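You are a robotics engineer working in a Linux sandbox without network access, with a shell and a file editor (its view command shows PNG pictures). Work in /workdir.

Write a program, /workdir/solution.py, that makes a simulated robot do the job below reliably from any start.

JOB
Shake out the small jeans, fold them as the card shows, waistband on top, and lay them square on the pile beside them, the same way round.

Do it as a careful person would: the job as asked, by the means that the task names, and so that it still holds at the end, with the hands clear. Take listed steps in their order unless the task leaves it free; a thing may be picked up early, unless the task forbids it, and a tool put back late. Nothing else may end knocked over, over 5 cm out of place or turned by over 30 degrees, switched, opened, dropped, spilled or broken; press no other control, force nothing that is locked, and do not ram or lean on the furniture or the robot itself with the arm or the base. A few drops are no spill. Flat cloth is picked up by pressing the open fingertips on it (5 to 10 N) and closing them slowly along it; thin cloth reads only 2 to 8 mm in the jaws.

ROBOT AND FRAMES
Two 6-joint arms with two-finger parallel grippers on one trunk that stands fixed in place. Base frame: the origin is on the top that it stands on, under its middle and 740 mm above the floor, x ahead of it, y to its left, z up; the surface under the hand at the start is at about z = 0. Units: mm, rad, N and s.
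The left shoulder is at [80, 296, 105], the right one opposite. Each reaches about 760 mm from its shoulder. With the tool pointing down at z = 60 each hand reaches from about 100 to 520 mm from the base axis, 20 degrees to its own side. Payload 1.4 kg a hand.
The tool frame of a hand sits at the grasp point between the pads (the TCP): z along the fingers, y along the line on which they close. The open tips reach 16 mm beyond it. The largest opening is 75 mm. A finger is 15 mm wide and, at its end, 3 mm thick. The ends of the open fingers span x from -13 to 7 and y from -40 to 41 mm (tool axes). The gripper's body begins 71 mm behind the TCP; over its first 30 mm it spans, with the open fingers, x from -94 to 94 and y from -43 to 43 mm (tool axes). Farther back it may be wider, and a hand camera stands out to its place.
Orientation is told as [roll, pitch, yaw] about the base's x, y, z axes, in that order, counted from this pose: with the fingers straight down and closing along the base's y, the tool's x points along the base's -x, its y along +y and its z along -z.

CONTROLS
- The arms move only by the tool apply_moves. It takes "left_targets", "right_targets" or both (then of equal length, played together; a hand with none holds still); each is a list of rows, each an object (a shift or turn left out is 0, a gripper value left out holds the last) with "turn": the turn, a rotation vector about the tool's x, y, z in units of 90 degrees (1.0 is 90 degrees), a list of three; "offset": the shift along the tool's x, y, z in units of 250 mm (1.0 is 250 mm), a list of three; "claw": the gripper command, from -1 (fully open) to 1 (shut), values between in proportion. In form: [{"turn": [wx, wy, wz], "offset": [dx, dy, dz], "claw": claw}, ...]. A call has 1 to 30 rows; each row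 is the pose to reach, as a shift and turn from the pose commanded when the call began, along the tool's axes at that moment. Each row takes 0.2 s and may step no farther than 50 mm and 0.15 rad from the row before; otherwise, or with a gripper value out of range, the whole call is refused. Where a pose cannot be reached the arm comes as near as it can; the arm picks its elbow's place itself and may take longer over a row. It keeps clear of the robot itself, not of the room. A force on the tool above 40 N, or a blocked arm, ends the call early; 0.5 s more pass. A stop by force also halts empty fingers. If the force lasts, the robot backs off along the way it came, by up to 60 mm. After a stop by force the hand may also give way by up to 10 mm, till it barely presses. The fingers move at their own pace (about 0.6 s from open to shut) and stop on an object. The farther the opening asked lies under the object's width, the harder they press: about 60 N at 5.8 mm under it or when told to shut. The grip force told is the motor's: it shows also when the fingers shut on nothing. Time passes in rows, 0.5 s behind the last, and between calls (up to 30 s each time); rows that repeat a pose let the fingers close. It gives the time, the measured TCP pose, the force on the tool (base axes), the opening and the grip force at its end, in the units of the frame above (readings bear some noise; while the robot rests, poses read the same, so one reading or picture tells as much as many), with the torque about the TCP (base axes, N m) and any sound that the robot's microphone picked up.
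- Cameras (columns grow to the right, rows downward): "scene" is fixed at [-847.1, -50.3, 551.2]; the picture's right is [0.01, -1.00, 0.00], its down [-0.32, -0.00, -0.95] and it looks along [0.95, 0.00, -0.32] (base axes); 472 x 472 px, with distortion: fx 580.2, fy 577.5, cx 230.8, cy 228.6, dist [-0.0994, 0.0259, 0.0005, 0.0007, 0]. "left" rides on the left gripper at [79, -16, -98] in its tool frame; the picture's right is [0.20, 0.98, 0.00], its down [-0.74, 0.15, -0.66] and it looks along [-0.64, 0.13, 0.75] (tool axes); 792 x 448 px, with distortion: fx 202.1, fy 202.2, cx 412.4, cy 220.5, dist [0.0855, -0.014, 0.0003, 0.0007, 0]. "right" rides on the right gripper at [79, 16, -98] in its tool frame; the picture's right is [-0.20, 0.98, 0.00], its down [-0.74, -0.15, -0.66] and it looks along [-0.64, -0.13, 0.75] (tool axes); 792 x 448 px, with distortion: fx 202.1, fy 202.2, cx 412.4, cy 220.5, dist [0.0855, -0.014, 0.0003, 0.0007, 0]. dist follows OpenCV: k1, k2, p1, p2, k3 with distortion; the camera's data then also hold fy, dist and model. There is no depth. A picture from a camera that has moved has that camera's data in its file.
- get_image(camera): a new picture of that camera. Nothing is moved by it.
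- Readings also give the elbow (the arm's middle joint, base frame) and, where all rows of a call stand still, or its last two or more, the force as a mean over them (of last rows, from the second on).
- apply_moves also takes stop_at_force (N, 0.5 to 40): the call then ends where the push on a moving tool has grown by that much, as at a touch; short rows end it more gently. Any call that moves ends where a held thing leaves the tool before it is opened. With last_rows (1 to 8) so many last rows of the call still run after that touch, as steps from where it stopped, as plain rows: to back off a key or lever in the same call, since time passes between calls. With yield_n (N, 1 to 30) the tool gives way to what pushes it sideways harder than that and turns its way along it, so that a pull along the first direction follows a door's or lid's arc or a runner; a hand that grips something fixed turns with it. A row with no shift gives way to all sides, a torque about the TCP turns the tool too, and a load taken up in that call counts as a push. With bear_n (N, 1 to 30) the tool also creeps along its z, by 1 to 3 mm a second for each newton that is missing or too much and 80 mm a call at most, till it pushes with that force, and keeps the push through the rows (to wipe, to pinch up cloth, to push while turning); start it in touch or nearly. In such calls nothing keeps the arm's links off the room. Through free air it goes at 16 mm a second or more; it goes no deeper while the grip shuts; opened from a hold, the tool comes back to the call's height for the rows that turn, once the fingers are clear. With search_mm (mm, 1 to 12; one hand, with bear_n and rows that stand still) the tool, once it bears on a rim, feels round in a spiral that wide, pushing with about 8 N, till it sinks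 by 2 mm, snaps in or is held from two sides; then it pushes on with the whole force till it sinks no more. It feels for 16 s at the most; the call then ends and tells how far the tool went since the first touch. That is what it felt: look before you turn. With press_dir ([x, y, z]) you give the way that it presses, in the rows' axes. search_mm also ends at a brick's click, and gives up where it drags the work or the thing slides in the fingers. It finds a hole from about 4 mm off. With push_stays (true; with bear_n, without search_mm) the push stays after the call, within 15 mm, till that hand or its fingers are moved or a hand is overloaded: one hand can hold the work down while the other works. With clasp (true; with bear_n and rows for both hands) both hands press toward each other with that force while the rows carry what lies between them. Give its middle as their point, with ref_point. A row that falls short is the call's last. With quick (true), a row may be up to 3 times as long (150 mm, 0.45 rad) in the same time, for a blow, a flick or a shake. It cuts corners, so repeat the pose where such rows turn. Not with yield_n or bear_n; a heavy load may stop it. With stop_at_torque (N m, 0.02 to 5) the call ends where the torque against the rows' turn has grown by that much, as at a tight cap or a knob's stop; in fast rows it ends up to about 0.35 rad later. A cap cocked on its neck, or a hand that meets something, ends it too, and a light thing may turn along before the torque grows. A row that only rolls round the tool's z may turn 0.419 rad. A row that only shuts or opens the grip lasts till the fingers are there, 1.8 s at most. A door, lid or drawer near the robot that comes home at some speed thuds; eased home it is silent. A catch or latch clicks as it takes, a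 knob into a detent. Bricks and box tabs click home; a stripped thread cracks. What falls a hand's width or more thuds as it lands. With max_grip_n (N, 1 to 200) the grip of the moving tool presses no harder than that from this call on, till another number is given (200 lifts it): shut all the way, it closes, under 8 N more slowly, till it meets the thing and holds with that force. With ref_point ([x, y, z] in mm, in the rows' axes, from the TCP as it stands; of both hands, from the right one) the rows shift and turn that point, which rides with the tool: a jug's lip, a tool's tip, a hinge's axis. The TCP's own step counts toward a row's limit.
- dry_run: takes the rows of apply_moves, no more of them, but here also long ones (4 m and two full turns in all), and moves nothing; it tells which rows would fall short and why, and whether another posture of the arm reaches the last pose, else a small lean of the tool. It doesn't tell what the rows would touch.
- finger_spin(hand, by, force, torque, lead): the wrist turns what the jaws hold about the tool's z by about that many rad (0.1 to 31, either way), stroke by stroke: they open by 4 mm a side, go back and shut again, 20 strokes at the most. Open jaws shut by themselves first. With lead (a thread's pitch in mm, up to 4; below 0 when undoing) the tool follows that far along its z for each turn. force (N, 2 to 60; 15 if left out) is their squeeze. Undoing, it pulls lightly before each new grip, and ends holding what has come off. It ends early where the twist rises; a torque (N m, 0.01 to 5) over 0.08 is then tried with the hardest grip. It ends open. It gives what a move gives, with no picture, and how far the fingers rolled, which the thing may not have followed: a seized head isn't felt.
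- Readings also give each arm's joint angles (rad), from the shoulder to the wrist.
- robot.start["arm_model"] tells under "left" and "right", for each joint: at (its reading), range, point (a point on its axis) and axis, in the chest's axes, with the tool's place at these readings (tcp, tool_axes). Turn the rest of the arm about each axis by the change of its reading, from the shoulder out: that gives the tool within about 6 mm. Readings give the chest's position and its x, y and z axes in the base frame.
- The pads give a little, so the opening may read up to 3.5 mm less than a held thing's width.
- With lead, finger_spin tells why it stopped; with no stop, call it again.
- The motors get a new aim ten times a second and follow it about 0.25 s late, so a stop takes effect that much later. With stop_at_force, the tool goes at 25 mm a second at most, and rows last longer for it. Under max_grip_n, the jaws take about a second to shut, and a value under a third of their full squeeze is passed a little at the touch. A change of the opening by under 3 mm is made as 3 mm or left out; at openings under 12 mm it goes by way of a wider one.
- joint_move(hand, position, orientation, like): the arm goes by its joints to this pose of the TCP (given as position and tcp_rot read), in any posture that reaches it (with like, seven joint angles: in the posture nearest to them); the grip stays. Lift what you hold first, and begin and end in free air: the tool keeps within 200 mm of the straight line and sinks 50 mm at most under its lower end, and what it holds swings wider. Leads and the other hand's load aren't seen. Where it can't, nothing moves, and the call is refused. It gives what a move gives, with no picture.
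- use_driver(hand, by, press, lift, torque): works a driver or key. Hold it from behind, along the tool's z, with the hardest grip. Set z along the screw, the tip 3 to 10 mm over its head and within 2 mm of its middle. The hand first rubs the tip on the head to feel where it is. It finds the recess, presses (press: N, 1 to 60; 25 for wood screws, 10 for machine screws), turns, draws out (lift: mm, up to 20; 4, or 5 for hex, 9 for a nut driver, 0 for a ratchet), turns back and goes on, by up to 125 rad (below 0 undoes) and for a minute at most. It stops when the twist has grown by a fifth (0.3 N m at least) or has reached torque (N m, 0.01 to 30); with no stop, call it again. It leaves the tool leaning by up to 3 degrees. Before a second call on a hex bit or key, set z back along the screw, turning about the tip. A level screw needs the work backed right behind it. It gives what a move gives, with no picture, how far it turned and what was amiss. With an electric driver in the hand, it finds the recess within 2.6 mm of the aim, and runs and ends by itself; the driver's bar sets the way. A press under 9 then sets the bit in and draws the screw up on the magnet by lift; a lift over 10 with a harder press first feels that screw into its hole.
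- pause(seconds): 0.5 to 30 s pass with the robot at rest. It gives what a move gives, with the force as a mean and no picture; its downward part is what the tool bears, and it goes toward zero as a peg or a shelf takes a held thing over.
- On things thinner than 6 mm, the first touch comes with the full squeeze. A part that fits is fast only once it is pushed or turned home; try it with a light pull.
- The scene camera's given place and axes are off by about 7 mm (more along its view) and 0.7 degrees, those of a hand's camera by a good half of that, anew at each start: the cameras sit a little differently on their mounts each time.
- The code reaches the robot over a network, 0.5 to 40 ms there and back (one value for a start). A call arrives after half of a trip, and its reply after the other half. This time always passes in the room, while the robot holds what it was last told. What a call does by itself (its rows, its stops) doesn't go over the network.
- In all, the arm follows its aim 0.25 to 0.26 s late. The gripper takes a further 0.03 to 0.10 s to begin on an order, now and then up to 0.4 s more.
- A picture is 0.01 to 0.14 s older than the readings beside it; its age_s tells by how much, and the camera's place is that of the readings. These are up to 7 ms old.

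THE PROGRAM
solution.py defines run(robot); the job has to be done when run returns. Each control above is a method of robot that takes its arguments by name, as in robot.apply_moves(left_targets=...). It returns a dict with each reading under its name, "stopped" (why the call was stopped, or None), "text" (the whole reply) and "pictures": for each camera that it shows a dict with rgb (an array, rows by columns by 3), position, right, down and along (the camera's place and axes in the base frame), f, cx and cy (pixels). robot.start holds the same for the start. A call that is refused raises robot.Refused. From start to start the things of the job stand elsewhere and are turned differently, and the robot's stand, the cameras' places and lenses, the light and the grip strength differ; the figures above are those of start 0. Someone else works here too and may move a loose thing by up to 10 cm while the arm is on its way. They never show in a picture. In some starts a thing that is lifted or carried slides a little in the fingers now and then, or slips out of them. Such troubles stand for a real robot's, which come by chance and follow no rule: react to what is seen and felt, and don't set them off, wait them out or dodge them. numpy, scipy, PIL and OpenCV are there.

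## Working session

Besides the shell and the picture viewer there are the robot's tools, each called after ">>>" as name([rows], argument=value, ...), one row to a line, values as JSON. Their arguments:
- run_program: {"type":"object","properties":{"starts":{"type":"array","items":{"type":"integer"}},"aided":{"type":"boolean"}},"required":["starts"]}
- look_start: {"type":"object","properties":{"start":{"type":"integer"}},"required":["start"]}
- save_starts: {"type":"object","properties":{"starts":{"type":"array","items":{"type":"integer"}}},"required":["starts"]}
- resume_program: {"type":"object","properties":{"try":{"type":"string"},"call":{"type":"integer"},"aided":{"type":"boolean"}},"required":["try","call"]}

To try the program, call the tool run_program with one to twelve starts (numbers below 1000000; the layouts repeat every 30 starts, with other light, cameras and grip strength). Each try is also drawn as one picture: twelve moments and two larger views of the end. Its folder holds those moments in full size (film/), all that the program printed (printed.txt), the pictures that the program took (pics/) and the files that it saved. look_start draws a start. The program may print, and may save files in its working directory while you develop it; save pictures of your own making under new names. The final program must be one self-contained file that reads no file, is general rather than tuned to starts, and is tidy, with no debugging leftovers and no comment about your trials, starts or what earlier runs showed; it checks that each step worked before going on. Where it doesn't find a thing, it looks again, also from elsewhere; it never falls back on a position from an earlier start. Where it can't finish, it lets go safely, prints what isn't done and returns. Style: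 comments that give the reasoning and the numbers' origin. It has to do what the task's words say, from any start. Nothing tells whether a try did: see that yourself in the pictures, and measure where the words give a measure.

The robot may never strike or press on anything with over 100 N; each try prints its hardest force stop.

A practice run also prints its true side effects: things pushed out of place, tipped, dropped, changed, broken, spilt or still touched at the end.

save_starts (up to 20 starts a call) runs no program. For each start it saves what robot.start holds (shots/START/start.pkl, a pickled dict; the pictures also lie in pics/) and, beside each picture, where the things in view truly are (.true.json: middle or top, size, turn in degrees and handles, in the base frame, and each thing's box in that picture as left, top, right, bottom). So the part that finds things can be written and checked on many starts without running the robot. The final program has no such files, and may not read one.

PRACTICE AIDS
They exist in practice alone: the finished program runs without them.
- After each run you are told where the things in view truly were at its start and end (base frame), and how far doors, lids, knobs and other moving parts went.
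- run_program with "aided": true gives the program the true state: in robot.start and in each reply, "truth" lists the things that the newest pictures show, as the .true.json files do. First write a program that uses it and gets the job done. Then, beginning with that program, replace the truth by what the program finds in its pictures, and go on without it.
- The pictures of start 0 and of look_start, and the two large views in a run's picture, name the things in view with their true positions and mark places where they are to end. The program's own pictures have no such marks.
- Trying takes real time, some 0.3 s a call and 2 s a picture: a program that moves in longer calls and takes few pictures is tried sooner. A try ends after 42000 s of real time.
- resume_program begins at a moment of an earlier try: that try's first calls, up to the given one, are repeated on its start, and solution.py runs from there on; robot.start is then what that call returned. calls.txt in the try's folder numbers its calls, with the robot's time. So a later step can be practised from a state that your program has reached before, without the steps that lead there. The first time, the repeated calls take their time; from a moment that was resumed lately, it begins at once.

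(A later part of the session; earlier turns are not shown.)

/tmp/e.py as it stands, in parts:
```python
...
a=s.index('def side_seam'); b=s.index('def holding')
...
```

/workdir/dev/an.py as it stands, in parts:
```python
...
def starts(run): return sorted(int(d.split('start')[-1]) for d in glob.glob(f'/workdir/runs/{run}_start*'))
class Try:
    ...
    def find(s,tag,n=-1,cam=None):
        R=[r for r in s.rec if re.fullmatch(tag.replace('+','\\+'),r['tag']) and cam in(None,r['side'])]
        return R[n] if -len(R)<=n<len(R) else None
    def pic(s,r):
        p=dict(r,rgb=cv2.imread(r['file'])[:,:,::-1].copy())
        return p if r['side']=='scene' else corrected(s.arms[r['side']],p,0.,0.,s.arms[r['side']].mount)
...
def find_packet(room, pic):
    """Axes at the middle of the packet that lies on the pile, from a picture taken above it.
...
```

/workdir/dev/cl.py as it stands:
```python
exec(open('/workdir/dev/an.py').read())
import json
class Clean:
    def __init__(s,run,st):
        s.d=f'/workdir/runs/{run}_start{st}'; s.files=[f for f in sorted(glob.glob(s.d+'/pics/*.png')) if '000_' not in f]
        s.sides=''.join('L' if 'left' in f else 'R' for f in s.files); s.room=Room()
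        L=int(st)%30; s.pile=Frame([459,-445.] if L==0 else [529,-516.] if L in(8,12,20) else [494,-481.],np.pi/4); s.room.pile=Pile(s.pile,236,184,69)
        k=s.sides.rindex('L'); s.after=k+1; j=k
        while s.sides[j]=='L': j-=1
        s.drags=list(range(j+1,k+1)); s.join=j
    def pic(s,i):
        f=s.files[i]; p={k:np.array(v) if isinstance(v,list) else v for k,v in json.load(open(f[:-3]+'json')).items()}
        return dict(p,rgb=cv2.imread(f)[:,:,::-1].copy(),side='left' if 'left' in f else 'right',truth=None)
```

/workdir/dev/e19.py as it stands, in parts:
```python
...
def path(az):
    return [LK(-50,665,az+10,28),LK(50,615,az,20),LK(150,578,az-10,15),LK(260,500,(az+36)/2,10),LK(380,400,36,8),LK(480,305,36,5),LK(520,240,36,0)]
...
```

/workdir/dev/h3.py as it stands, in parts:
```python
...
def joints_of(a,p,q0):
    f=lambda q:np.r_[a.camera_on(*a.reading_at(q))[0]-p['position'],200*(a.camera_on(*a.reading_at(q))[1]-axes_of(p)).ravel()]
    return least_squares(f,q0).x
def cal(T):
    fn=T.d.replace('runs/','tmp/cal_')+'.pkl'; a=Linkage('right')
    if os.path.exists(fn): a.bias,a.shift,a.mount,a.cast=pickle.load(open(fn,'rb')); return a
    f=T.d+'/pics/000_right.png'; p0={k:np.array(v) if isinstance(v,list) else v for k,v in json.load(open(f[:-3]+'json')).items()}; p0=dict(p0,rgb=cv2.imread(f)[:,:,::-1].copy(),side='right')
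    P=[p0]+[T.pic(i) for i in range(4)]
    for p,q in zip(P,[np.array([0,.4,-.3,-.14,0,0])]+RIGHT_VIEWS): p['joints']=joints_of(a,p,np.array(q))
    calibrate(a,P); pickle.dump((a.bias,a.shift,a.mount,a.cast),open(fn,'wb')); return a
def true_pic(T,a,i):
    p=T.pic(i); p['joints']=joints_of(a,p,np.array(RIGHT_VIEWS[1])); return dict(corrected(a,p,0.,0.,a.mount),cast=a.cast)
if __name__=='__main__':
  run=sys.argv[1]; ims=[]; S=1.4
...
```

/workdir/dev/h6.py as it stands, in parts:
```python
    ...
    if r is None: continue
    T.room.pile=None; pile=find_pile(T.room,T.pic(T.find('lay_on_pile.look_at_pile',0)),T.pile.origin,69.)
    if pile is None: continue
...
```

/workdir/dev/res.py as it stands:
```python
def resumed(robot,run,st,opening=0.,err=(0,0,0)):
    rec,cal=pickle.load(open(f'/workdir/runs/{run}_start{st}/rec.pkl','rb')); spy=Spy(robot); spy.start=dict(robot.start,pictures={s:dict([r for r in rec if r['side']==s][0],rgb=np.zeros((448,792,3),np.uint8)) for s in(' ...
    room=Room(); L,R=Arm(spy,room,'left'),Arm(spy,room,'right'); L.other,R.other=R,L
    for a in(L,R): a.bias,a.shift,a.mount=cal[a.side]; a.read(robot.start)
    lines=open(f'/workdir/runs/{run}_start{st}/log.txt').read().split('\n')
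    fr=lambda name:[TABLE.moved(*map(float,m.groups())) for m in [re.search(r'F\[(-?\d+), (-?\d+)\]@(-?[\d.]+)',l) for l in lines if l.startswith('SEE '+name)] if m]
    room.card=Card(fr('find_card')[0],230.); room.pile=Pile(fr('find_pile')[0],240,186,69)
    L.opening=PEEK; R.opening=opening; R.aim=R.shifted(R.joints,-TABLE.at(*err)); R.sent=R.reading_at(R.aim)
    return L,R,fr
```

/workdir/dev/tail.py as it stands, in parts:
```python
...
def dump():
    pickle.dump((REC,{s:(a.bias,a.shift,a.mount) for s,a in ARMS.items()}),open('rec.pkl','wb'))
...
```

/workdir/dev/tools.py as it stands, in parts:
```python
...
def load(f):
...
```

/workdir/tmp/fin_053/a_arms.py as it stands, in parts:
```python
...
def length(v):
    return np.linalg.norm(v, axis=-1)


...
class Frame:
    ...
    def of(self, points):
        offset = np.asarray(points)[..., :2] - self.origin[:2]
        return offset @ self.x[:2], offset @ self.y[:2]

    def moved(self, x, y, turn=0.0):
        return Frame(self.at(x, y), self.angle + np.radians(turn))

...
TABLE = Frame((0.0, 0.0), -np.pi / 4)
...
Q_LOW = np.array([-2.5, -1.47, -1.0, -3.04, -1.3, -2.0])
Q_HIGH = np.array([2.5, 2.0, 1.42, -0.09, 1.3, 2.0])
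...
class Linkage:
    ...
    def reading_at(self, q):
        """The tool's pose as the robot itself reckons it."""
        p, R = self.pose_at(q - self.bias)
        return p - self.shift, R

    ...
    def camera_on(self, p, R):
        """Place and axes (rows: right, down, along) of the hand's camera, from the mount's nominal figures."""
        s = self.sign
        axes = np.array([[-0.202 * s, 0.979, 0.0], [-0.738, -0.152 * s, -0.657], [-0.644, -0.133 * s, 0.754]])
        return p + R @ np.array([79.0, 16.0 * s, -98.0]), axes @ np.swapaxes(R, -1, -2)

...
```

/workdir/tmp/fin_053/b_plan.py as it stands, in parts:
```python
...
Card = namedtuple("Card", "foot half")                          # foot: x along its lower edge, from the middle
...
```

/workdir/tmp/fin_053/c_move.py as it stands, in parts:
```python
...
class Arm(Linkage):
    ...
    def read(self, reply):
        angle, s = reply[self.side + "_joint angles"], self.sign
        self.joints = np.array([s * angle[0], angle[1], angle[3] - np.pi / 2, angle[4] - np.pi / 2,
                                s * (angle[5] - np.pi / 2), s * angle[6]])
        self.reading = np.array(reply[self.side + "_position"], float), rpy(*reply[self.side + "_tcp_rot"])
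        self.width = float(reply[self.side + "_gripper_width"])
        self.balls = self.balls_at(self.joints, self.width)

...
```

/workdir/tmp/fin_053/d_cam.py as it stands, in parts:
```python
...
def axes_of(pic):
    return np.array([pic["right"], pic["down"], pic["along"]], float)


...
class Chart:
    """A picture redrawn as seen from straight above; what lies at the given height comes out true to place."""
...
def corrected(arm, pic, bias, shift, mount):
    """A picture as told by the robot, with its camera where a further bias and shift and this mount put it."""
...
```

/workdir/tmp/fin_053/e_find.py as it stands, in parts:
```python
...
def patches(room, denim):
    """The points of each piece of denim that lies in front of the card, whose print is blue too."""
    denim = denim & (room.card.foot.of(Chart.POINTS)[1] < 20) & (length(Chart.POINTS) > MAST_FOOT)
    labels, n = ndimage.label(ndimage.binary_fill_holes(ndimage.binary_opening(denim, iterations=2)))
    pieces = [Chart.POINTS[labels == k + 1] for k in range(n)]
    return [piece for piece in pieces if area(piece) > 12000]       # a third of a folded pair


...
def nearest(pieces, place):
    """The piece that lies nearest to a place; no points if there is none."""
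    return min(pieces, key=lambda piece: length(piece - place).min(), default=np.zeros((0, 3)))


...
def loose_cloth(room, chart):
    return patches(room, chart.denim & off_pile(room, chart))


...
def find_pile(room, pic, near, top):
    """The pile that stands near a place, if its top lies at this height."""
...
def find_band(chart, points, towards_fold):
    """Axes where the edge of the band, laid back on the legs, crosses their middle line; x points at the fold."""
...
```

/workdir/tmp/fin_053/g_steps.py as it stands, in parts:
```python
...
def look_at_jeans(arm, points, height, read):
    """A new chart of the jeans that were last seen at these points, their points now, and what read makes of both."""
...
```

>>> run_program(starts=[2616,2647,2678,2709,2740,2771,2802,2833,2864,2895,2926,2957])

```text
start 2616: the program ran to its end; ended at 249 s after 125 calls; force stops 0; side effects: none; picture: runs/054_start2616/film.png
truly, at the start (base frame, mm): small jeans middle [215.0, -147.0, 19.0], its own corners (two of the hem, then the upper outer ends) [[260.0, -434.0, 10.0], [313.0, -160.0, 5.0], [302.0, -166.0, 8.0], [200.0, -107.0, 2.0]], the middle of its top edge [279.0, -73.0, 3.0], 39% lying open; folded small jeans middle [494.0, -481.0, 64.0], turned -45.0 degrees; folded small jeans middle [484.0, -484.0, 39.0], turned -44.0 degrees; folded small jeans middle [495.0, -481.0, 13.0], turned -46.0 degrees; jeans folding card middle [449.0, 6.0, 133.0], turned -49.0 degrees
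truly, at the end (base frame, mm): small jeans middle [509.0, -481.0, 92.0], its own corners (two of the hem, then the upper outer ends) [[416.0, -489.0, 81.0], [440.0, -505.0, 83.0], [550.0, -375.0, 111.0], [537.0, -375.0, 101.0]], the middle of its top edge [637.0, -439.0, 97.0], 22% lying open; folded small jeans middle [494.0, -481.0, 64.0], turned -45.0 degrees; folded small jeans middle [484.0, -484.0, 39.0], turned -44.0 degrees; folded small jeans middle [495.0, -481.0, 13.0], turned -46.0 degrees; jeans folding card middle [449.0, 6.0, 133.0], turned -49.0 degrees

start 2647: the program ran to its end; ended at 243 s after 121 calls; force stops 0; side effects: none; picture: runs/054_start2647/film.png
truly, at the start (base frame, mm): small jeans middle [212.0, -90.0, 19.0], its own corners (two of the hem, then the upper outer ends) [[151.0, -375.0, 10.0], [299.0, -137.0, 5.0], [287.0, -139.0, 8.0], [212.0, -47.0, 2.0]], the middle of its top edge [298.0, -44.0, 3.0], 39% lying open; folded small jeans middle [494.0, -481.0, 64.0], turned -45.0 degrees; jeans folding card middle [551.0, -126.0, 133.0], turned -46.0 degrees; folded small jeans middle [484.0, -484.0, 39.0], turned -44.0 degrees; folded small jeans middle [495.0, -481.0, 13.0], turned -46.0 degrees
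truly, at the end (base frame, mm): small jeans middle [481.0, -474.0, 94.0], its own corners (two of the hem, then the upper outer ends) [[421.0, -495.0, 79.0], [391.0, -508.0, 79.0], [547.0, -374.0, 106.0], [531.0, -365.0, 90.0]], the middle of its top edge [609.0, -436.0, 86.0], 22% lying open; folded small jeans middle [494.0, -481.0, 64.0], turned -45.0 degrees; folded small jeans middle [484.0, -484.0, 39.0], turned -44.0 degrees; folded small jeans middle [495.0, -481.0, 13.0], turned -46.0 degrees

start 2678: the program ran to its end; ended at 246 s after 121 calls; force stops 0; side effects: none; picture: runs/054_start2678/film.png
truly, at the start (base frame, mm): small jeans middle [217.0, -124.0, 19.0], its own corners (two of the hem, then the upper outer ends) [[230.0, -415.0, 10.0], [313.0, -148.0, 5.0], [301.0, -153.0, 8.0], [206.0, -82.0, 2.0]], the middle of its top edge [288.0, -58.0, 3.0], 39% lying open; folded small jeans middle [529.0, -516.0, 64.0], turned -45.0 degrees; folded small jeans middle [520.0, -519.0, 39.0], turned -44.0 degrees; jeans folding card middle [588.0, -82.0, 133.0], turned -44.0 degrees; folded small jeans middle [531.0, -516.0, 13.0], turned -46.0 degrees
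truly, at the end (base frame, mm): small jeans middle [527.0, -525.0, 92.0], its own corners (two of the hem, then the upper outer ends) [[457.0, -537.0, 78.0], [445.0, -543.0, 79.0], [571.0, -413.0, 112.0], [579.0, -434.0, 96.0]], the middle of its top edge [660.0, -486.0, 94.0], 23% lying open; folded small jeans middle [529.0, -516.0, 64.0], turned -45.0 degrees; folded small jeans middle [520.0, -519.0, 39.0], turned -44.0 degrees; folded small jeans middle [531.0, -516.0, 13.0], turned -46.0 degrees

start 2709: the program ran to its end; ended at 220 s after 114 calls; force stops 0; side effects: none; picture: runs/054_start2709/film.png
truly, at the start (base frame, mm): small jeans middle [249.0, -150.0, 19.0], its own corners (two of the hem, then the upper outer ends) [[153.0, -425.0, 10.0], [329.0, -208.0, 5.0], [317.0, -208.0, 8.0], [255.0, -108.0, 2.0]], the middle of its top edge [340.0, -115.0, 3.0], 39% lying open; folded small jeans middle [494.0, -481.0, 64.0], turned -45.0 degrees; folded small jeans middle [484.0, -484.0, 39.0], turned -44.0 degrees; folded small jeans middle [495.0, -481.0, 13.0], turned -46.0 degrees; jeans folding card middle [442.0, 65.0, 133.0], turned -44.0 degrees
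truly, at the end (base frame, mm): small jeans middle [494.0, -476.0, 92.0], its own corners (two of the hem, then the upper outer ends) [[429.0, -476.0, 79.0], [429.0, -483.0, 81.0], [559.0, -385.0, 107.0], [550.0, -395.0, 99.0]], the middle of its top edge [626.0, -462.0, 92.0], 23% lying open; folded small jeans middle [494.0, -481.0, 64.0], turned -45.0 degrees; folded small jeans middle [484.0, -484.0, 39.0], turned -44.0 degrees; folded small jeans middle [495.0, -481.0, 13.0], turned -46.0 degrees; jeans folding card middle [442.0, 65.0, 133.0], turned -44.0 degrees

start 2740: the program ran to its end; ended at 250 s after 127 calls; force stops 0; side effects: none; picture: runs/054_start2740/film.png
truly, at the start (base frame, mm): small jeans middle [197.0, -152.0, 19.0], its own corners (two of the hem, then the upper outer ends) [[236.0, -440.0, 10.0], [295.0, -167.0, 5.0], [284.0, -173.0, 8.0], [183.0, -111.0, 2.0]], the middle of its top edge [263.0, -80.0, 3.0], 39% lying open; folded small jeans middle [494.0, -481.0, 64.0], turned -45.0 degrees; folded small jeans middle [484.0, -484.0, 39.0], turned -44.0 degrees; folded small jeans middle [495.0, -481.0, 13.0], turned -46.0 degrees; jeans folding card middle [477.0, 41.0, 133.0], turned -43.0 degrees
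truly, at the end (base frame, mm): small jeans middle [495.0, -468.0, 92.0], its own corners (two of the hem, then the upper outer ends) [[426.0, -453.0, 79.0], [455.0, -461.0, 82.0], [548.0, -373.0, 109.0], [546.0, -389.0, 98.0]], the middle of its top edge [625.0, -457.0, 106.0], 23% lying open; folded small jeans middle [494.0, -481.0, 64.0], turned -45.0 degrees; folded small jeans middle [484.0, -484.0, 39.0], turned -44.0 degrees; folded small jeans middle [495.0, -481.0, 13.0], turned -46.0 degrees; jeans folding card middle [477.0, 41.0, 133.0], turned -43.0 degrees

start 2771: the program ran to its end; ended at 232 s after 118 calls; force stops 0; side effects: none; picture: runs/054_start2771/film.png
truly, at the start (base frame, mm): small jeans middle [210.0, -84.0, 19.0], its own corners (two of the hem, then the upper outer ends) [[161.0, -371.0, 10.0], [299.0, -128.0, 5.0], [287.0, -130.0, 8.0], [209.0, -41.0, 2.0]], the middle of its top edge [294.0, -35.0, 3.0], 39% lying open; folded small jeans middle [494.0, -481.0, 64.0], turned -45.0 degrees; jeans folding card middle [552.0, -133.0, 133.0], turned -48.0 degrees; folded small jeans middle [484.0, -484.0, 39.0], turned -44.0 degrees; folded small jeans middle [495.0, -481.0, 13.0], turned -46.0 degrees
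truly, at the end (base frame, mm): small jeans middle [499.0, -481.0, 92.0], its own corners (two of the hem, then the upper outer ends) [[433.0, -504.0, 79.0], [435.0, -526.0, 79.0], [546.0, -372.0, 112.0], [547.0, -379.0, 99.0]], the middle of its top edge [631.0, -439.0, 94.0], 21% lying open; folded small jeans middle [494.0, -481.0, 64.0], turned -45.0 degrees; folded small jeans middle [484.0, -484.0, 39.0], turned -44.0 degrees; folded small jeans middle [495.0, -481.0, 13.0], turned -46.0 degrees

start 2802: the program ran to its end; ended at 235 s after 119 calls; force stops 0; side effects: none; picture: runs/054_start2802/film.png
truly, at the start (base frame, mm): small jeans middle [217.0, -128.0, 19.0], its own corners (two of the hem, then the upper outer ends) [[225.0, -419.0, 10.0], [312.0, -153.0, 5.0], [301.0, -158.0, 8.0], [207.0, -86.0, 2.0]], the middle of its top edge [290.0, -63.0, 3.0], 39% lying open; folded small jeans middle [529.0, -516.0, 64.0], turned -45.0 degrees; folded small jeans middle [520.0, -519.0, 39.0], turned -44.0 degrees; folded small jeans middle [531.0, -516.0, 13.0], turned -46.0 degrees; jeans folding card middle [578.0, -46.0, 133.0], turned -45.0 degrees
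truly, at the end (base frame, mm): small jeans middle [540.0, -515.0, 92.0], its own corners (two of the hem, then the upper outer ends) [[473.0, -519.0, 80.0], [479.0, -543.0, 79.0], [589.0, -408.0, 117.0], [589.0, -417.0, 102.0]], the middle of its top edge [673.0, -479.0, 92.0], 22% lying open; folded small jeans middle [529.0, -516.0, 64.0], turned -45.0 degrees; folded small jeans middle [520.0, -519.0, 39.0], turned -44.0 degrees; folded small jeans middle [531.0, -516.0, 13.0], turned -46.0 degrees

start 2833: the program ran to its end; ended at 222 s after 115 calls; force stops 0; side effects: none; picture: runs/054_start2833/film.png
truly, at the start (base frame, mm): small jeans middle [258.0, -160.0, 19.0], its own corners (two of the hem, then the upper outer ends) [[134.0, -423.0, 10.0], [331.0, -225.0, 5.0], [319.0, -225.0, 8.0], [268.0, -118.0, 2.0]], the middle of its top edge [352.0, -135.0, 3.0], 39% lying open; folded small jeans middle [494.0, -481.0, 64.0], turned -45.0 degrees; folded small jeans middle [484.0, -484.0, 39.0], turned -44.0 degrees; folded small jeans middle [495.0, -481.0, 13.0], turned -46.0 degrees; jeans folding card middle [489.0, -9.0, 133.0], turned -38.0 degrees
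truly, at the end (base frame, mm): small jeans middle [507.0, -483.0, 93.0], its own corners (two of the hem, then the upper outer ends) [[458.0, -495.0, 79.0], [445.0, -496.0, 84.0], [552.0, -372.0, 108.0], [554.0, -388.0, 95.0]], the middle of its top edge [641.0, -439.0, 93.0], 23% lying open; folded small jeans middle [494.0, -481.0, 64.0], turned -45.0 degrees; folded small jeans middle [484.0, -484.0, 39.0], turned -44.0 degrees; folded small jeans middle [495.0, -481.0, 13.0], turned -46.0 degrees; jeans folding card middle [489.0, -9.0, 133.0], turned -38.0 degrees

start 2864: the program ran to its end; ended at 225 s after 113 calls; force stops 0; side effects: none; picture: runs/054_start2864/film.png
truly, at the start (base frame, mm): small jeans middle [220.0, -109.0, 19.0], its own corners (two of the hem, then the upper outer ends) [[117.0, -382.0, 10.0], [299.0, -169.0, 5.0], [286.0, -169.0, 8.0], [226.0, -67.0, 2.0]], the middle of its top edge [311.0, -77.0, 3.0], 39% lying open; folded small jeans middle [494.0, -481.0, 64.0], turned -45.0 degrees; folded small jeans middle [484.0, -484.0, 39.0], turned -44.0 degrees; folded small jeans middle [495.0, -481.0, 13.0], turned -46.0 degrees; jeans folding card middle [475.0, -13.0, 133.0], turned -44.0 degrees
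truly, at the end (base frame, mm): small jeans middle [489.0, -478.0, 92.0], its own corners (two of the hem, then the upper outer ends) [[437.0, -455.0, 79.0], [442.0, -442.0, 82.0], [549.0, -375.0, 113.0], [520.0, -380.0, 106.0]], the middle of its top edge [615.0, -436.0, 80.0], 23% lying open; folded small jeans middle [494.0, -481.0, 64.0], turned -45.0 degrees; folded small jeans middle [484.0, -484.0, 39.0], turned -44.0 degrees; folded small jeans middle [495.0, -481.0, 13.0], turned -46.0 degrees; jeans folding card middle [475.0, -13.0, 133.0], turned -44.0 degrees

start 2895: the program ran to its end; ended at 250 s after 123 calls; force stops 0; side effects: none; picture: runs/054_start2895/film.png
truly, at the start (base frame, mm): small jeans middle [214.0, -73.0, 19.0], its own corners (two of the hem, then the upper outer ends) [[195.0, -364.0, 10.0], [306.0, -107.0, 5.0], [295.0, -111.0, 8.0], [208.0, -31.0, 2.0]], the middle of its top edge [292.0, -16.0, 3.0], 39% lying open; folded small jeans middle [494.0, -481.0, 64.0], turned -45.0 degrees; folded small jeans middle [484.0, -484.0, 39.0], turned -44.0 degrees; folded small jeans middle [495.0, -481.0, 13.0], turned -46.0 degrees; jeans folding card middle [425.0, 17.0, 133.0], turned -55.0 degrees
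truly, at the end (base frame, mm): small jeans middle [492.0, -483.0, 92.0], its own corners (two of the hem, then the upper outer ends) [[421.0, -497.0, 79.0], [413.0, -500.0, 79.0], [547.0, -372.0, 106.0], [548.0, -390.0, 94.0]], the middle of its top edge [626.0, -445.0, 100.0], 23% lying open; folded small jeans middle [494.0, -481.0, 64.0], turned -45.0 degrees; folded small jeans middle [484.0, -484.0, 39.0], turned -44.0 degrees; folded small jeans middle [495.0, -481.0, 13.0], turned -46.0 degrees; jeans folding card middle [430.0, 21.0, 133.0], turned -55.0 degrees

start 2926: the program ran to its end; ended at 227 s after 117 calls; force stops 0; side effects: none; picture: runs/054_start2926/film.png
truly, at the start (base frame, mm): small jeans middle [243.0, -119.0, 19.0], its own corners (two of the hem, then the upper outer ends) [[185.0, -404.0, 10.0], [330.0, -165.0, 5.0], [318.0, -167.0, 8.0], [243.0, -76.0, 2.0]], the middle of its top edge [329.0, -72.0, 3.0], 40% lying open; folded small jeans middle [494.0, -481.0, 64.0], turned -45.0 degrees; folded small jeans middle [484.0, -484.0, 39.0], turned -44.0 degrees; folded small jeans middle [495.0, -481.0, 13.0], turned -46.0 degrees; jeans folding card middle [549.0, -51.0, 133.0], turned -50.0 degrees
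truly, at the end (base frame, mm): small jeans middle [508.0, -472.0, 91.0], its own corners (two of the hem, then the upper outer ends) [[444.0, -496.0, 79.0], [430.0, -477.0, 79.0], [556.0, -361.0, 112.0], [536.0, -363.0, 103.0]], the middle of its top edge [636.0, -423.0, 84.0], 22% lying open; folded small jeans middle [494.0, -481.0, 64.0], turned -45.0 degrees; folded small jeans middle [484.0, -484.0, 39.0], turned -44.0 degrees; folded small jeans middle [495.0, -481.0, 13.0], turned -46.0 degrees; jeans folding card middle [549.0, -51.0, 133.0], turned -50.0 degrees
Not done: the jeans are not laid square on the pile; the jeans stick out from the pile by 20 mm.

start 2957: the program ran to its end; ended at 242 s after 122 calls; force stops 0; side effects: none; picture: runs/054_start2957/film.png
truly, at the start (base frame, mm): small jeans middle [213.0, -70.0, 19.0], its own corners (two of the hem, then the upper outer ends) [[182.0, -359.0, 10.0], [305.0, -108.0, 5.0], [293.0, -111.0, 8.0], [209.0, -27.0, 2.0]], the middle of its top edge [294.0, -16.0, 3.0], 39% lying open; folded small jeans middle [494.0, -481.0, 64.0], turned -45.0 degrees; folded small jeans middle [484.0, -484.0, 39.0], turned -44.0 degrees; folded small jeans middle [495.0, -481.0, 13.0], turned -46.0 degrees; jeans folding card middle [514.0, -49.0, 133.0], turned -52.0 degrees
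truly, at the end (base frame, mm): small jeans middle [501.0, -476.0, 92.0], its own corners (two of the hem, then the upper outer ends) [[413.0, -491.0, 79.0], [416.0, -503.0, 79.0], [553.0, -371.0, 116.0], [539.0, -363.0, 101.0]], the middle of its top edge [632.0, -431.0, 84.0], 22% lying open; folded small jeans middle [494.0, -481.0, 64.0], turned -45.0 degrees; folded small jeans middle [484.0, -484.0, 39.0], turned -44.0 degrees; folded small jeans middle [495.0, -481.0, 13.0], turned -46.0 degrees; jeans folding card middle [514.0, -49.0, 133.0], turned -52.0 degrees
```

```bash
cd /workdir; cmp solution.py tmp/clean_053.py && echo same; python3 dev/h3.py 054
```

```text
same
2616 pile [-2, -1, -1, 240, 188] packet x [-112, 134] y [-101, 89] box [240, 194] turn [7]
2647 pile [-3, 0, 0, 240, 186] packet x [-114, 120] y [-75, 97] box [236, 176] turn [-1]
2678 pile [-6, -2, 0, 238, 186] packet x [-129, 115] y [-85, 97] box [240, 189] turn [3]
2709 pile [-1, -3, 0, 240, 188] packet x [-124, 116] y [-78, 92] box [243, 173] turn [-2]
2740 pile [-1, 0, 0, 240, 186] packet x [-124, 124] y [-75, 99] box [246, 175] turn [-3]
2771 pile [-2, -3, 0, 238, 188] packet x [-117, 127] y [-88, 90] box [238, 185] turn [4]
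2802 pile [-6, -2, 0, 238, 186] packet x [-113, 129] y [-89, 96] box [239, 192] turn [4]
2833 pile [-3, -3, 0, 236, 188] packet x [-120, 134] y [-102, 90] box [244, 200] turn [9]
2864 pile [-2, -1, 0, 238, 188] packet x [-135, 125] y [-80, 88] box [262, 172] turn [1]
2895 pile [0, -3, 0, 242, 188] packet x [-123, 121] y [-84, 88] box [244, 176] turn [1]
2926 pile [-1, -1, 0, 240, 188] packet x [-112, 144] y [-92, 90] box [253, 185] turn [5]
2957 pile [-5, -1, 0, 240, 188] packet x [-108, 134] y [-82, 90] box [241, 175] turn [3]
```

View /workdir/tmp/a.png

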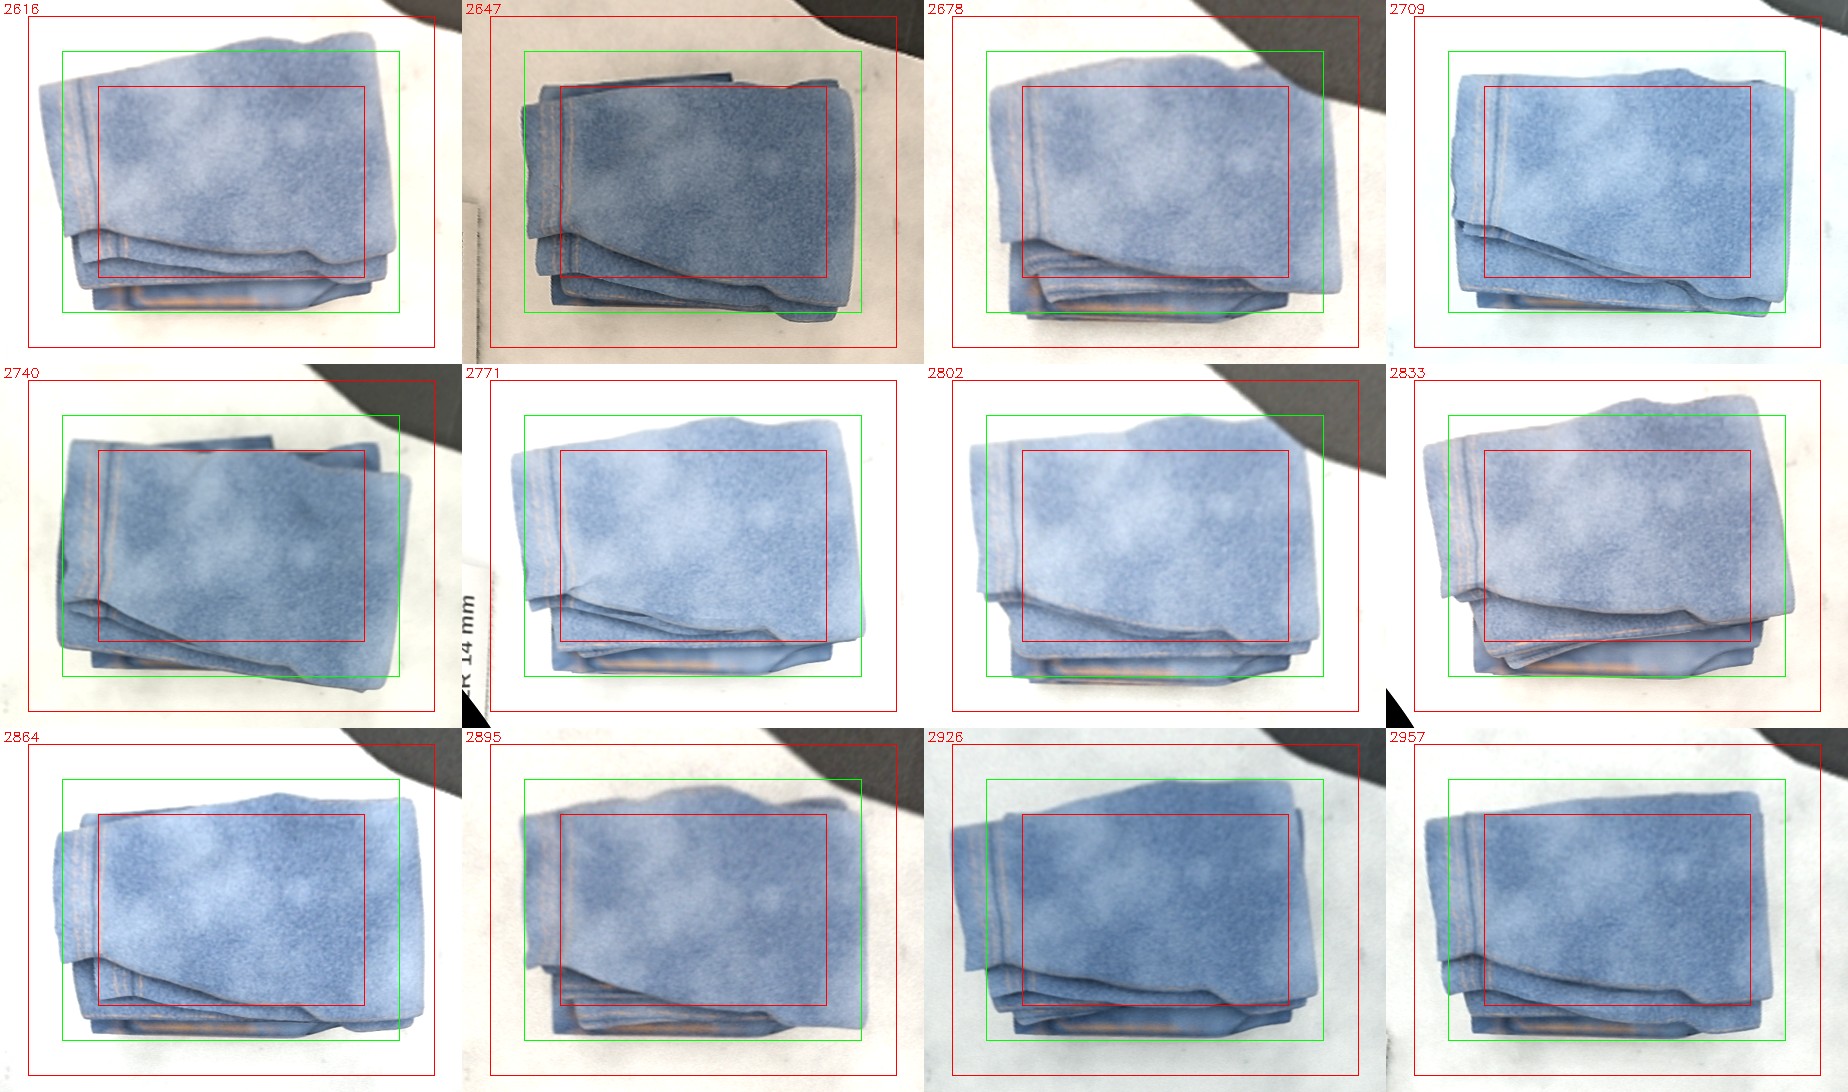

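```bash
cd /workdir; cat dev/cl.py; echo ------; cat dev/an.py; echo -----; tail -14 runs/054_start2926/calls.txt | cut -c1-200; nproc
```

```text
exec(open('/workdir/dev/an.py').read())
import json
class Clean:
    def __init__(s,run,st):
        s.d=f'/workdir/runs/{run}_start{st}'; s.files=[f for f in sorted(glob.glob(s.d+'/pics/*.png')) if '000_' not in f]
        s.sides=''.join('L' if 'left' in f else 'R' for f in s.files); s.room=Room()
        L=int(st)%30; s.pile=Frame([459,-445.] if L==0 else [529,-516.] if L in(8,12,20) else [494,-481.],np.pi/4); s.room.pile=Pile(s.pile,236,184,69)
        k=s.sides.rindex('L'); s.after=k+1; j=k
        while s.sides[j]=='L': j-=1
        s.drags=list(range(j+1,k+1)); s.join=j
    def pic(s,i):
        f=s.files[i]; p={k:np.array(v) if isinstance(v,list) else v for k,v in json.load(open(f[:-3]+'json')).items()}
        return dict(p,rgb=cv2.imread(f)[:,:,::-1].copy(),side='left' if 'left' in f else 'right',truth=None)
------
import sys,os,glob,pickle,re
for f in sorted(glob.glob('/workdir/fin/*.py')): exec(open(f).read())
np.set_printoptions(precision=1,suppress=True,linewidth=200)
def I(*v): return np.round(np.hstack(v)).astype(int).tolist()
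def uvz(p,F=TABLE): p=np.r_[p,0][:3]; return I(*F.of(p),p[2])
def starts(run): return sorted(int(d.split('start')[-1]) for d in glob.glob(f'/workdir/runs/{run}_start*'))
class Try:
    def __init__(s,run,st):
        s.d=f'/workdir/runs/{run}_start{st}'; s.st=st; s.rec,cal=pickle.load(open(s.d+'/rec.pkl','rb')); s.arms={}
        for k,v in cal.items(): a=s.arms[k]=Linkage(k); a.bias,a.shift,a.mount=v
        fs={c:sorted(glob.glob(f'{s.d}/pics/*_{c}.png'))[1:] for c in('left','right','scene')}
        for r in s.rec: r['file']=fs[r['side']].pop(0) if fs[r['side']] else None
        s.log=open(s.d+'/log.txt').read().split('\n'); s.room=Room()
        c=s.frame('find_card'); s.room.card=Card(c,230.) if c else s.room.card
        L=int(st)%30; s.pile=Frame([459,-445.] if L==0 else [529,-516.] if L in(8,12,20) else [494,-481.],np.pi/4); s.room.pile=Pile(s.pile,236,184,69)
    def frame(s,name,n=-1):
        m=[re.search(r'F\[(-?\d+), (-?\d+)\]@(-?[\d.]+)',l) for l in s.log if l.startswith('SEE '+name)]; m=[k for k in m if k]
        return TABLE.moved(*map(float,m[n].groups())) if m else None
    def find(s,tag,n=-1,cam=None):
        R=[r for r in s.rec if re.fullmatch(tag.replace('+','\\+'),r['tag']) and cam in(None,r['side'])]
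        return R[n] if -len(R)<=n<len(R) else None
    def pic(s,r):
        p=dict(r,rgb=cv2.imread(r['file'])[:,:,::-1].copy())
        return p if r['side']=='scene' else corrected(s.arms[r['side']],p,0.,0.,s.arms[r['side']].mount)
def project(p,P): return pixels(p,(P-p['position'])@axes_of(p).T).astype(np.float32)
COL=[(0,255,0),(255,255,0),(0,0,255),(255,0,255),(0,255,255)]
def marks(r): t=r['truth']; return [np.array(k) for k in t['own_corners']+[t['neck']]] if t else []
def view(p,F,xs,ys,z,S=1.,g=1.3,mark=True):
    a,b=np.meshgrid(np.arange(*xs,1/S),np.arange(ys[1],ys[0],-1/S)); im=cv2.convertScaleAbs(cv2.remap(p['rgb'][:,:,::-1],project(p,F.at(a,b,z)),None,cv2.INTER_CUBIC),alpha=g)
    for k,c in zip(marks(p) if mark else [],COL): x,y=F.of(k); cv2.circle(im,(int((x-xs[0])*S),int((ys[1]-y)*S)),2,c,-1)
    return im
def zoom(p,at,wh=(300,300),S=1.,g=1.3):
    d=at-p['position']; d/=length(d); x=np.cross(d,UP); x/=length(x); y=np.cross(d,x)
    a,b=np.meshgrid(np.arange(-wh[0]/2,wh[0]/2,1/S),np.arange(-wh[1]/2,wh[1]/2,1/S)); return cv2.convertScaleAbs(cv2.remap(p['rgb'][:,:,::-1],project(p,at+a[...,None]*x+b[...,None]*y),None,cv2.INTER_CUBIC),alpha=g)
def sheet(ims,k,name='a'):
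    for im,t in ims: cv2.putText(im,str(t),(3,13),0,.45,(0,0,255),1)
    ims=[i for i,_ in ims]; ims+=[ims[0]*0]*(-len(ims)%k); cv2.imwrite(f'/workdir/tmp/{name}.png',np.vstack([np.hstack(ims[i:i+k]) for i in range(0,len(ims),k)]))

def find_packet(room, pic):
    """Axes at the middle of the packet that lies on the pile, from a picture taken above it.

    Being higher, the packet hides the pile's edges at both ends and on the far side; those three edges are its own.
    """
    pile = room.pile
    points = nearest(patches(room, Chart(pic, pile.top + 36).denim), pile.middle.origin)
    x, y = pile.middle.of(points)
    across, along, near = np.arange(-55, 46, 10), np.arange(-90, 91, 10), np.sign(pile.middle.of(pic["position"])[1])
    ends = [(x[abs(y - mark) < 3].min(initial=0) + x[abs(y - mark) < 3].max(initial=0)) / 2 for mark in across]
    side = [near * ((near * y)[abs(x - mark) < 3].min(initial=0) + FOLDED_WIDTH / 2 - 3) for mark in along]
    (skew, ahead), (slope, aside) = np.polyfit(across, ends, 1), np.polyfit(along, side, 1)
    return pile.middle.moved(ahead, aside, np.degrees(slope - skew) / 2 - 2)      # the far side flares 4 degrees to the crotch


-----
104 200.1 s apply_moves
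105 202.6 s apply_moves
106 205.3 s apply_moves
107 208.1 s apply_moves
108 211.3 s apply_moves
109 214.0 s apply_moves
110 216.5 s apply_moves
111 219.2 s apply_moves
112 219.2 s get_image
113 220.3 s apply_moves
114 222.3 s apply_moves
115 223.2 s apply_moves
116 224.7 s apply_moves
117 226.6 s apply_moves
2
```

```bash
cd /workdir; cat > dev/i1.py <<'E'
# features before the last carry against the landing
src=open('/workdir/dev/h3.py').read().split("if __name__")[0]; exec(src)
def feats(room,p_look,p_pile,p_end,pile0):
    room.pile=None; pile=find_pile(room,p_pile,pile0.origin,69.)
    if pile is None: return None
    room.pile=pile; ch=Chart(p_look,20.); pts=max(loose_cloth(room,ch),key=len); band=find_band(ch,pts,TABLE.x)
    if band is None: return None
    x,y=band.of(pts); L=x.max()
    mid=lambda a,b:np.percentile(y[(x>a)&(x<b)],[1,99])
    hem=mid(x.min()+20,x.min()+50); knee=mid(-45,-20); bnd=mid(10,30); fold=mid(L-60,L-30)
    ac=np.arange(-55,56,10); fs=np.degrees(np.polyfit(ac,[x[abs(y-m)<3].max(initial=0) for m in ac],1)[0])
    al=np.arange(20,L-40,10); far=np.degrees(np.polyfit(al,[y[abs(x-m)<3].max(initial=0) for m in al],1)[0])
    e=nearest(patches(room,Chart(p_end,100.).denim),pile.middle.origin); ex,ey=pile.middle.of(e); F=find_packet(room,p_end)
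    return dict(bx=band.origin[0],by=band.origin[1],ang=np.degrees(band.angle-TABLE.angle),L=L,hemL=-x.min(),hem=hem.mean(),hemW=np.ptp(hem),knee=knee.mean(),bnd=bnd.mean(),bndW=np.ptp(bnd),foldW=np.ptp(fold),fs=fs,far=far,pu=TABLE.of(pile0.origin)[0],
      pa=np.degrees(pile.middle.angle-pile0.angle),px=pile0.of(pile.middle.origin)[0],py=pile0.of(pile.middle.origin)[1],
      turn=np.degrees(F.angle-pile.middle.angle),cx=pile.middle.of(F.origin)[0],cy=pile.middle.of(F.origin)[1],x0=np.percentile(ex,.2),x1=np.percentile(ex,99.8))
fn='tmp/feats.pkl'; D=pickle.load(open(fn,'rb')) if os.path.exists(fn) else {}
for run in sys.argv[1:]:
  for st in starts(run):
    if (run,st) in D: continue
    try:
      if os.path.exists(f'runs/{run}_start{st}/rec.pkl'):
        T=Try(run,st); r=T.find('inspect',-1,'right')
        if r is None: continue
        f=feats(T.room,T.pic(T.find('lay_on_pile.look_at_jeans.*',-1,'right')),T.pic(T.find('lay_on_pile.look_at_pile',0)),T.pic(r),T.pile)
      else:
        T=Clean(run,st); a=cal(T); T.room.card=Card(TABLE.moved(380,270),230.); p=T.pic(-3)
        rng=np.random.default_rng(0); best=None
        for k in range(30):
            q=joints_of(a,p,rng.uniform([-.5,-1,-.8,-1.4,-1,-1.9],[1.2,.6,.8,-.2,1,1.9])); err=length(a.camera_on(*a.reading_at(q))[0]-p['position'])+200*abs(a.camera_on(*a.reading_at(q))[1]-axes_of(p)).max()
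            if err<3 and (q>Q_LOW-.1).all() and (q<Q_HIGH+.1).all(): best=q; break
        p['joints']=best; p=dict(corrected(a,p,0.,0.,a.mount),cast=a.cast)
        f=feats(T.room,p,true_pic(T,a,T.after),true_pic(T,a,-1),T.pile)
      if f: D[run,st]=f
      else: print(run,st,'none')
    except Exception as e: print(run,st,repr(e))
    pickle.dump(D,open(fn,'wb'))
E
python3 - <<'E'
exec(open('/workdir/dev/an.py').read())
T=Try('052',1872); print([r['tag'] for r in T.rec][-14:])
E
time python3 dev/i1.py 053 054 048
```

```text
['draw_out', 'fold_waist_back+f', 'fold_waist_back+f', 'fold_waist_back.let_go+f', 'fold_waist_back+free', 'lay_on_pile.look_at_pile', 'lay_on_pile.look_at_jeans', 'lay_on_pile.pinch', 'lay_on_pile.pinch+shut', 'lay_on_pile+f', 'lay_on_pile+f', 'lay_on_pile.let_go+f', 'lay_on_pile+free', 'inspect']
real	0m15.837s
user	0m13.956s
sys	0m1.653s
```

```bash
cd /workdir; time python3 dev/i1.py 052 049 047 046 045; cat > dev/i2.py <<'E'
import pickle,numpy as np,itertools,sys
D=pickle.load(open('tmp/feats.pkl','rb')); D={k:v for k,v in D.items() if k!=('049',1500)}
K=list(next(iter(D.values()))); X=np.array([[v[k] for k in K] for v in D.values()])
if len(sys.argv)>1:
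  print(' '*9+''.join('%6s'%k for k in K))
  for k,x in zip(D,X):
    if k[0] in sys.argv[1:]: print('%9s'%f'{k[0]}/{k[1]}'+''.join('%6.0f'%v for v in x))
print(len(X)); print(' '*9+''.join('%6s'%k for k in K)); print('mean     '+''.join('%6.1f'%v for v in X.mean(0))); print('sd       '+''.join('%6.1f'%v for v in X.std(0)))
C=np.corrcoef(X.T); F=K[:K.index('turn')]
for t in K[len(F):]:
    print('%9s'%t+''.join('%6.2f'%v for v in C[K.index(t)]))
for t in ('turn','cx','cy','x1'):
    y=X[:,K.index(t)]; S=[]
    def loo(S):
        A=np.c_[np.ones(len(X)),X[:,[K.index(s) for s in S]]-X[:,[K.index(s) for s in S]].mean(0)]; H=A@np.linalg.pinv(A); r=(y-H@y)/(1-np.diag(H)); return np.sqrt((r**2).mean()),np.linalg.pinv(A)@y
    print(t,round(y.std(),2))
    for _ in range(4):
        S.append(min((f for f in F if f not in S),key=lambda f:loo(S+[f])[0])); e,c=loo(S); print('   ',S,round(e,2),c.round(3))
E
python3 dev/i2.py 053 054
```

```text
             bx    by   ang     L  hemL   hem  hemW  knee   bnd  bndW foldW    fs   far    pu    pa    px    py  turn    cx    cy    x0    x1
 053/2244   274  -110   342   239   167   -24   114   -19    -4   145   160    -1     4   689     0    -0     0     2    -1    -0  -127   127
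 053/2275   298  -109   349   230   180   -20   120   -13    -2   146   169    -1     6   689     0    -0     0     7     6   -11  -115   134
 053/2306   295  -112   351   226   184   -18   121   -10    -1   146   167    -3     5   689    -2    -4     0     5    -4    -3  -124   118
 053/2337   307  -133   347   240   175    -8   124   -13    -1   149   158     3     3   689     0    -3    -1     1     9    -2  -108   128
 053/2368   306   -88   350   230   176   -39   105   -27    -4   150   150    -3     1   689     0    -1     0    -0     9     6  -114   132
 053/2399   316  -114   359   245   140   -16   104   -17    -5   133   154     2     6   689     0    -4     2    -1    11     5  -113   133
 053/2430   315   -86   349   219   181   -33   120   -24   -11   148   161     0     5   639     0     0    -4    -0     4    -6  -112   128
 053/2461   316  -116   356   224   186    -1   129    -2    -4   132   155    -2     6   689     0    -6     0    -3     5     8  -115   127
 053/2492   307  -136   349   227   175   -27   107   -24    -4   156   152    -1     2   689     0    -0    -2     2     3     1  -119   125
 053/2523   290  -123   349   230   178   -15   103   -14    -3   142   165    -0     6   689     0    -3    -2     4     6    -7  -116   130
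 053/2554   292   -91   353   232   178   -25   109   -18    -3   148   166    -2     4   689     0    -1    -1    -1     3     6  -120   128
 053/2585   310  -109   344   223   192   -23   116   -14    -1   144   164    -2     5   689     0    -9     3     2    -4     2  -122   114
 054/2616   309  -115   347   225   194   -16   114    -9    -2   141   166    -2     6   689    -1    -2    -1     7     7   -14  -112   134
 054/2647   286  -136   345   202   222   -31   105   -17    -3   148   161    -4     3   689     0    -3     0    -1     2     6  -114   120
 054/2678   322  -127   350   218   189   -27   112   -17    -1   152   158    -2     2   739     0    -6    -2     3    -4     3  -129   115
 054/2709   296  -137   349   228   179   -32   102   -24    -1   155   162    -1     3   689     0    -1    -3    -2    -3     4  -124   116
 054/2740   316  -121   357   240   167     0   122    -0     7   144   157     4    -1   689     0    -1     0    -3     0     6  -124   124
 054/2771   316  -128   346   217   194   -33   112   -25    -5   152   151    -3     2   689     0    -2    -3     4     4    -3  -117   127
 054/2802   334  -115   350   225   180   -28   111   -21    -5   151   163    -3     4   739     0    -6    -2     4     7    -3  -113   129
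 054/2833   301  -146   351   220   189   -39   109   -29    -3   158   159    -2     2   689     0    -3    -3     9     4   -14  -120   134
 054/2864   306   -79   346   246   170   -23   101   -18    -3   139   164    -2     5   689     0    -2    -1     1    -6     4  -135   125
 054/2895   321  -140   347   218   184   -29   118   -21    -5   156   154    -3     2   689    -0    -0    -3     1    -2     0  -123   121
 054/2926   301  -108   349   238   182   -23   119   -19    -4   144   164    -6     5   689     0    -1    -1     5    15    -7  -112   144
 054/2957   313  -124   347   223   192   -33   108   -19    -2   145   165    -5     4   689     0    -5    -1     3    12     0  -108   134
95
             bx    by   ang     L  hemL   hem  hemW  knee   bnd  bndW foldW    fs   far    pu    pa    px    py  turn    cx    cy    x0    x1
mean      301.5-117.1 349.0 230.0 181.2 -20.5 111.2 -16.2  -2.6 147.1 161.4  -1.3   3.6 690.4  -0.2  -2.7  -1.1   1.4   3.0   0.9-118.9 126.4
sd         13.8  19.2   4.4   9.0   9.3  12.8   9.9   9.2   3.6   6.1   8.8   2.3   1.8  16.1   0.6   2.4   1.7   3.0   5.5   5.7   6.3   7.3
     turn  0.03 -0.06 -0.25 -0.06  0.09 -0.20  0.06 -0.15 -0.12  0.03  0.25 -0.43  0.38  0.27 -0.08 -0.05 -0.10  1.00 -0.02 -0.79 -0.21  0.29
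       cx -0.05 -0.10  0.05  0.18 -0.17  0.06  0.16  0.00 -0.07  0.12 -0.07  0.04 -0.16 -0.08  0.26  0.19 -0.15 -0.02  1.00 -0.14  0.83  0.85
       cy -0.01  0.01  0.23  0.10 -0.07  0.09 -0.22  0.08  0.13 -0.10 -0.29  0.16 -0.28  0.06  0.02 -0.17  0.23 -0.79 -0.14  1.00 -0.03 -0.37
       x0 -0.03 -0.26 -0.00 -0.15  0.09  0.07  0.15  0.06 -0.05  0.10 -0.16  0.12 -0.19 -0.22  0.12  0.15 -0.17 -0.21  0.83 -0.03  1.00  0.47
       x1 -0.09  0.08  0.03  0.38 -0.31 -0.00  0.13 -0.06 -0.13  0.08  0.08 -0.07  0.01 -0.04  0.28  0.25 -0.11  0.29  0.85 -0.37  0.47  1.00
turn 2.96
    ['fs'] 2.72 [ 1.365 -0.559]
    ['fs', 'far'] 2.58 [ 1.365 -0.482  0.527]
    ['fs', 'far', 'pu'] 2.53 [ 1.365 -0.43   0.525  0.034]
    ['fs', 'far', 'pu', 'bnd'] 2.51 [ 1.365 -0.562  0.59   0.026  0.159]
cx 5.47
    ['pa'] 5.41 [3.044 2.548]
    ['pa', 'hemW'] 5.39 [3.044 2.538 0.086]
    ['pa', 'hemW', 'far'] 5.38 [ 3.044  2.507  0.089 -0.481]
    ['pa', 'hemW', 'far', 'L'] 5.36 [ 3.044  2.173  0.12  -0.502  0.127]
cy 5.7
    ['far'] 5.58 [ 0.886 -0.916]
    ['far', 'bndW'] 5.45 [ 0.886 -1.299 -0.26 ]
    ['far', 'bndW', 'px'] 5.39 [ 0.886 -1.321 -0.242 -0.405]
    ['far', 'bndW', 'px', 'hemW'] 5.37 [ 0.886 -1.27  -0.221 -0.385 -0.101]
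x1 7.29
    ['L'] 6.86 [126.442   0.309]
    ['L', 'px'] 6.72 [126.442   0.304   0.749]
    ['L', 'px', 'hemW'] 6.6 [126.442   0.354   0.705   0.168]
    ['L', 'px', 'hemW', 'fs'] 6.44 [126.442   0.407   0.769   0.205  -0.773]
real	0m50.020s
user	0m48.583s
sys	0m4.062s
```

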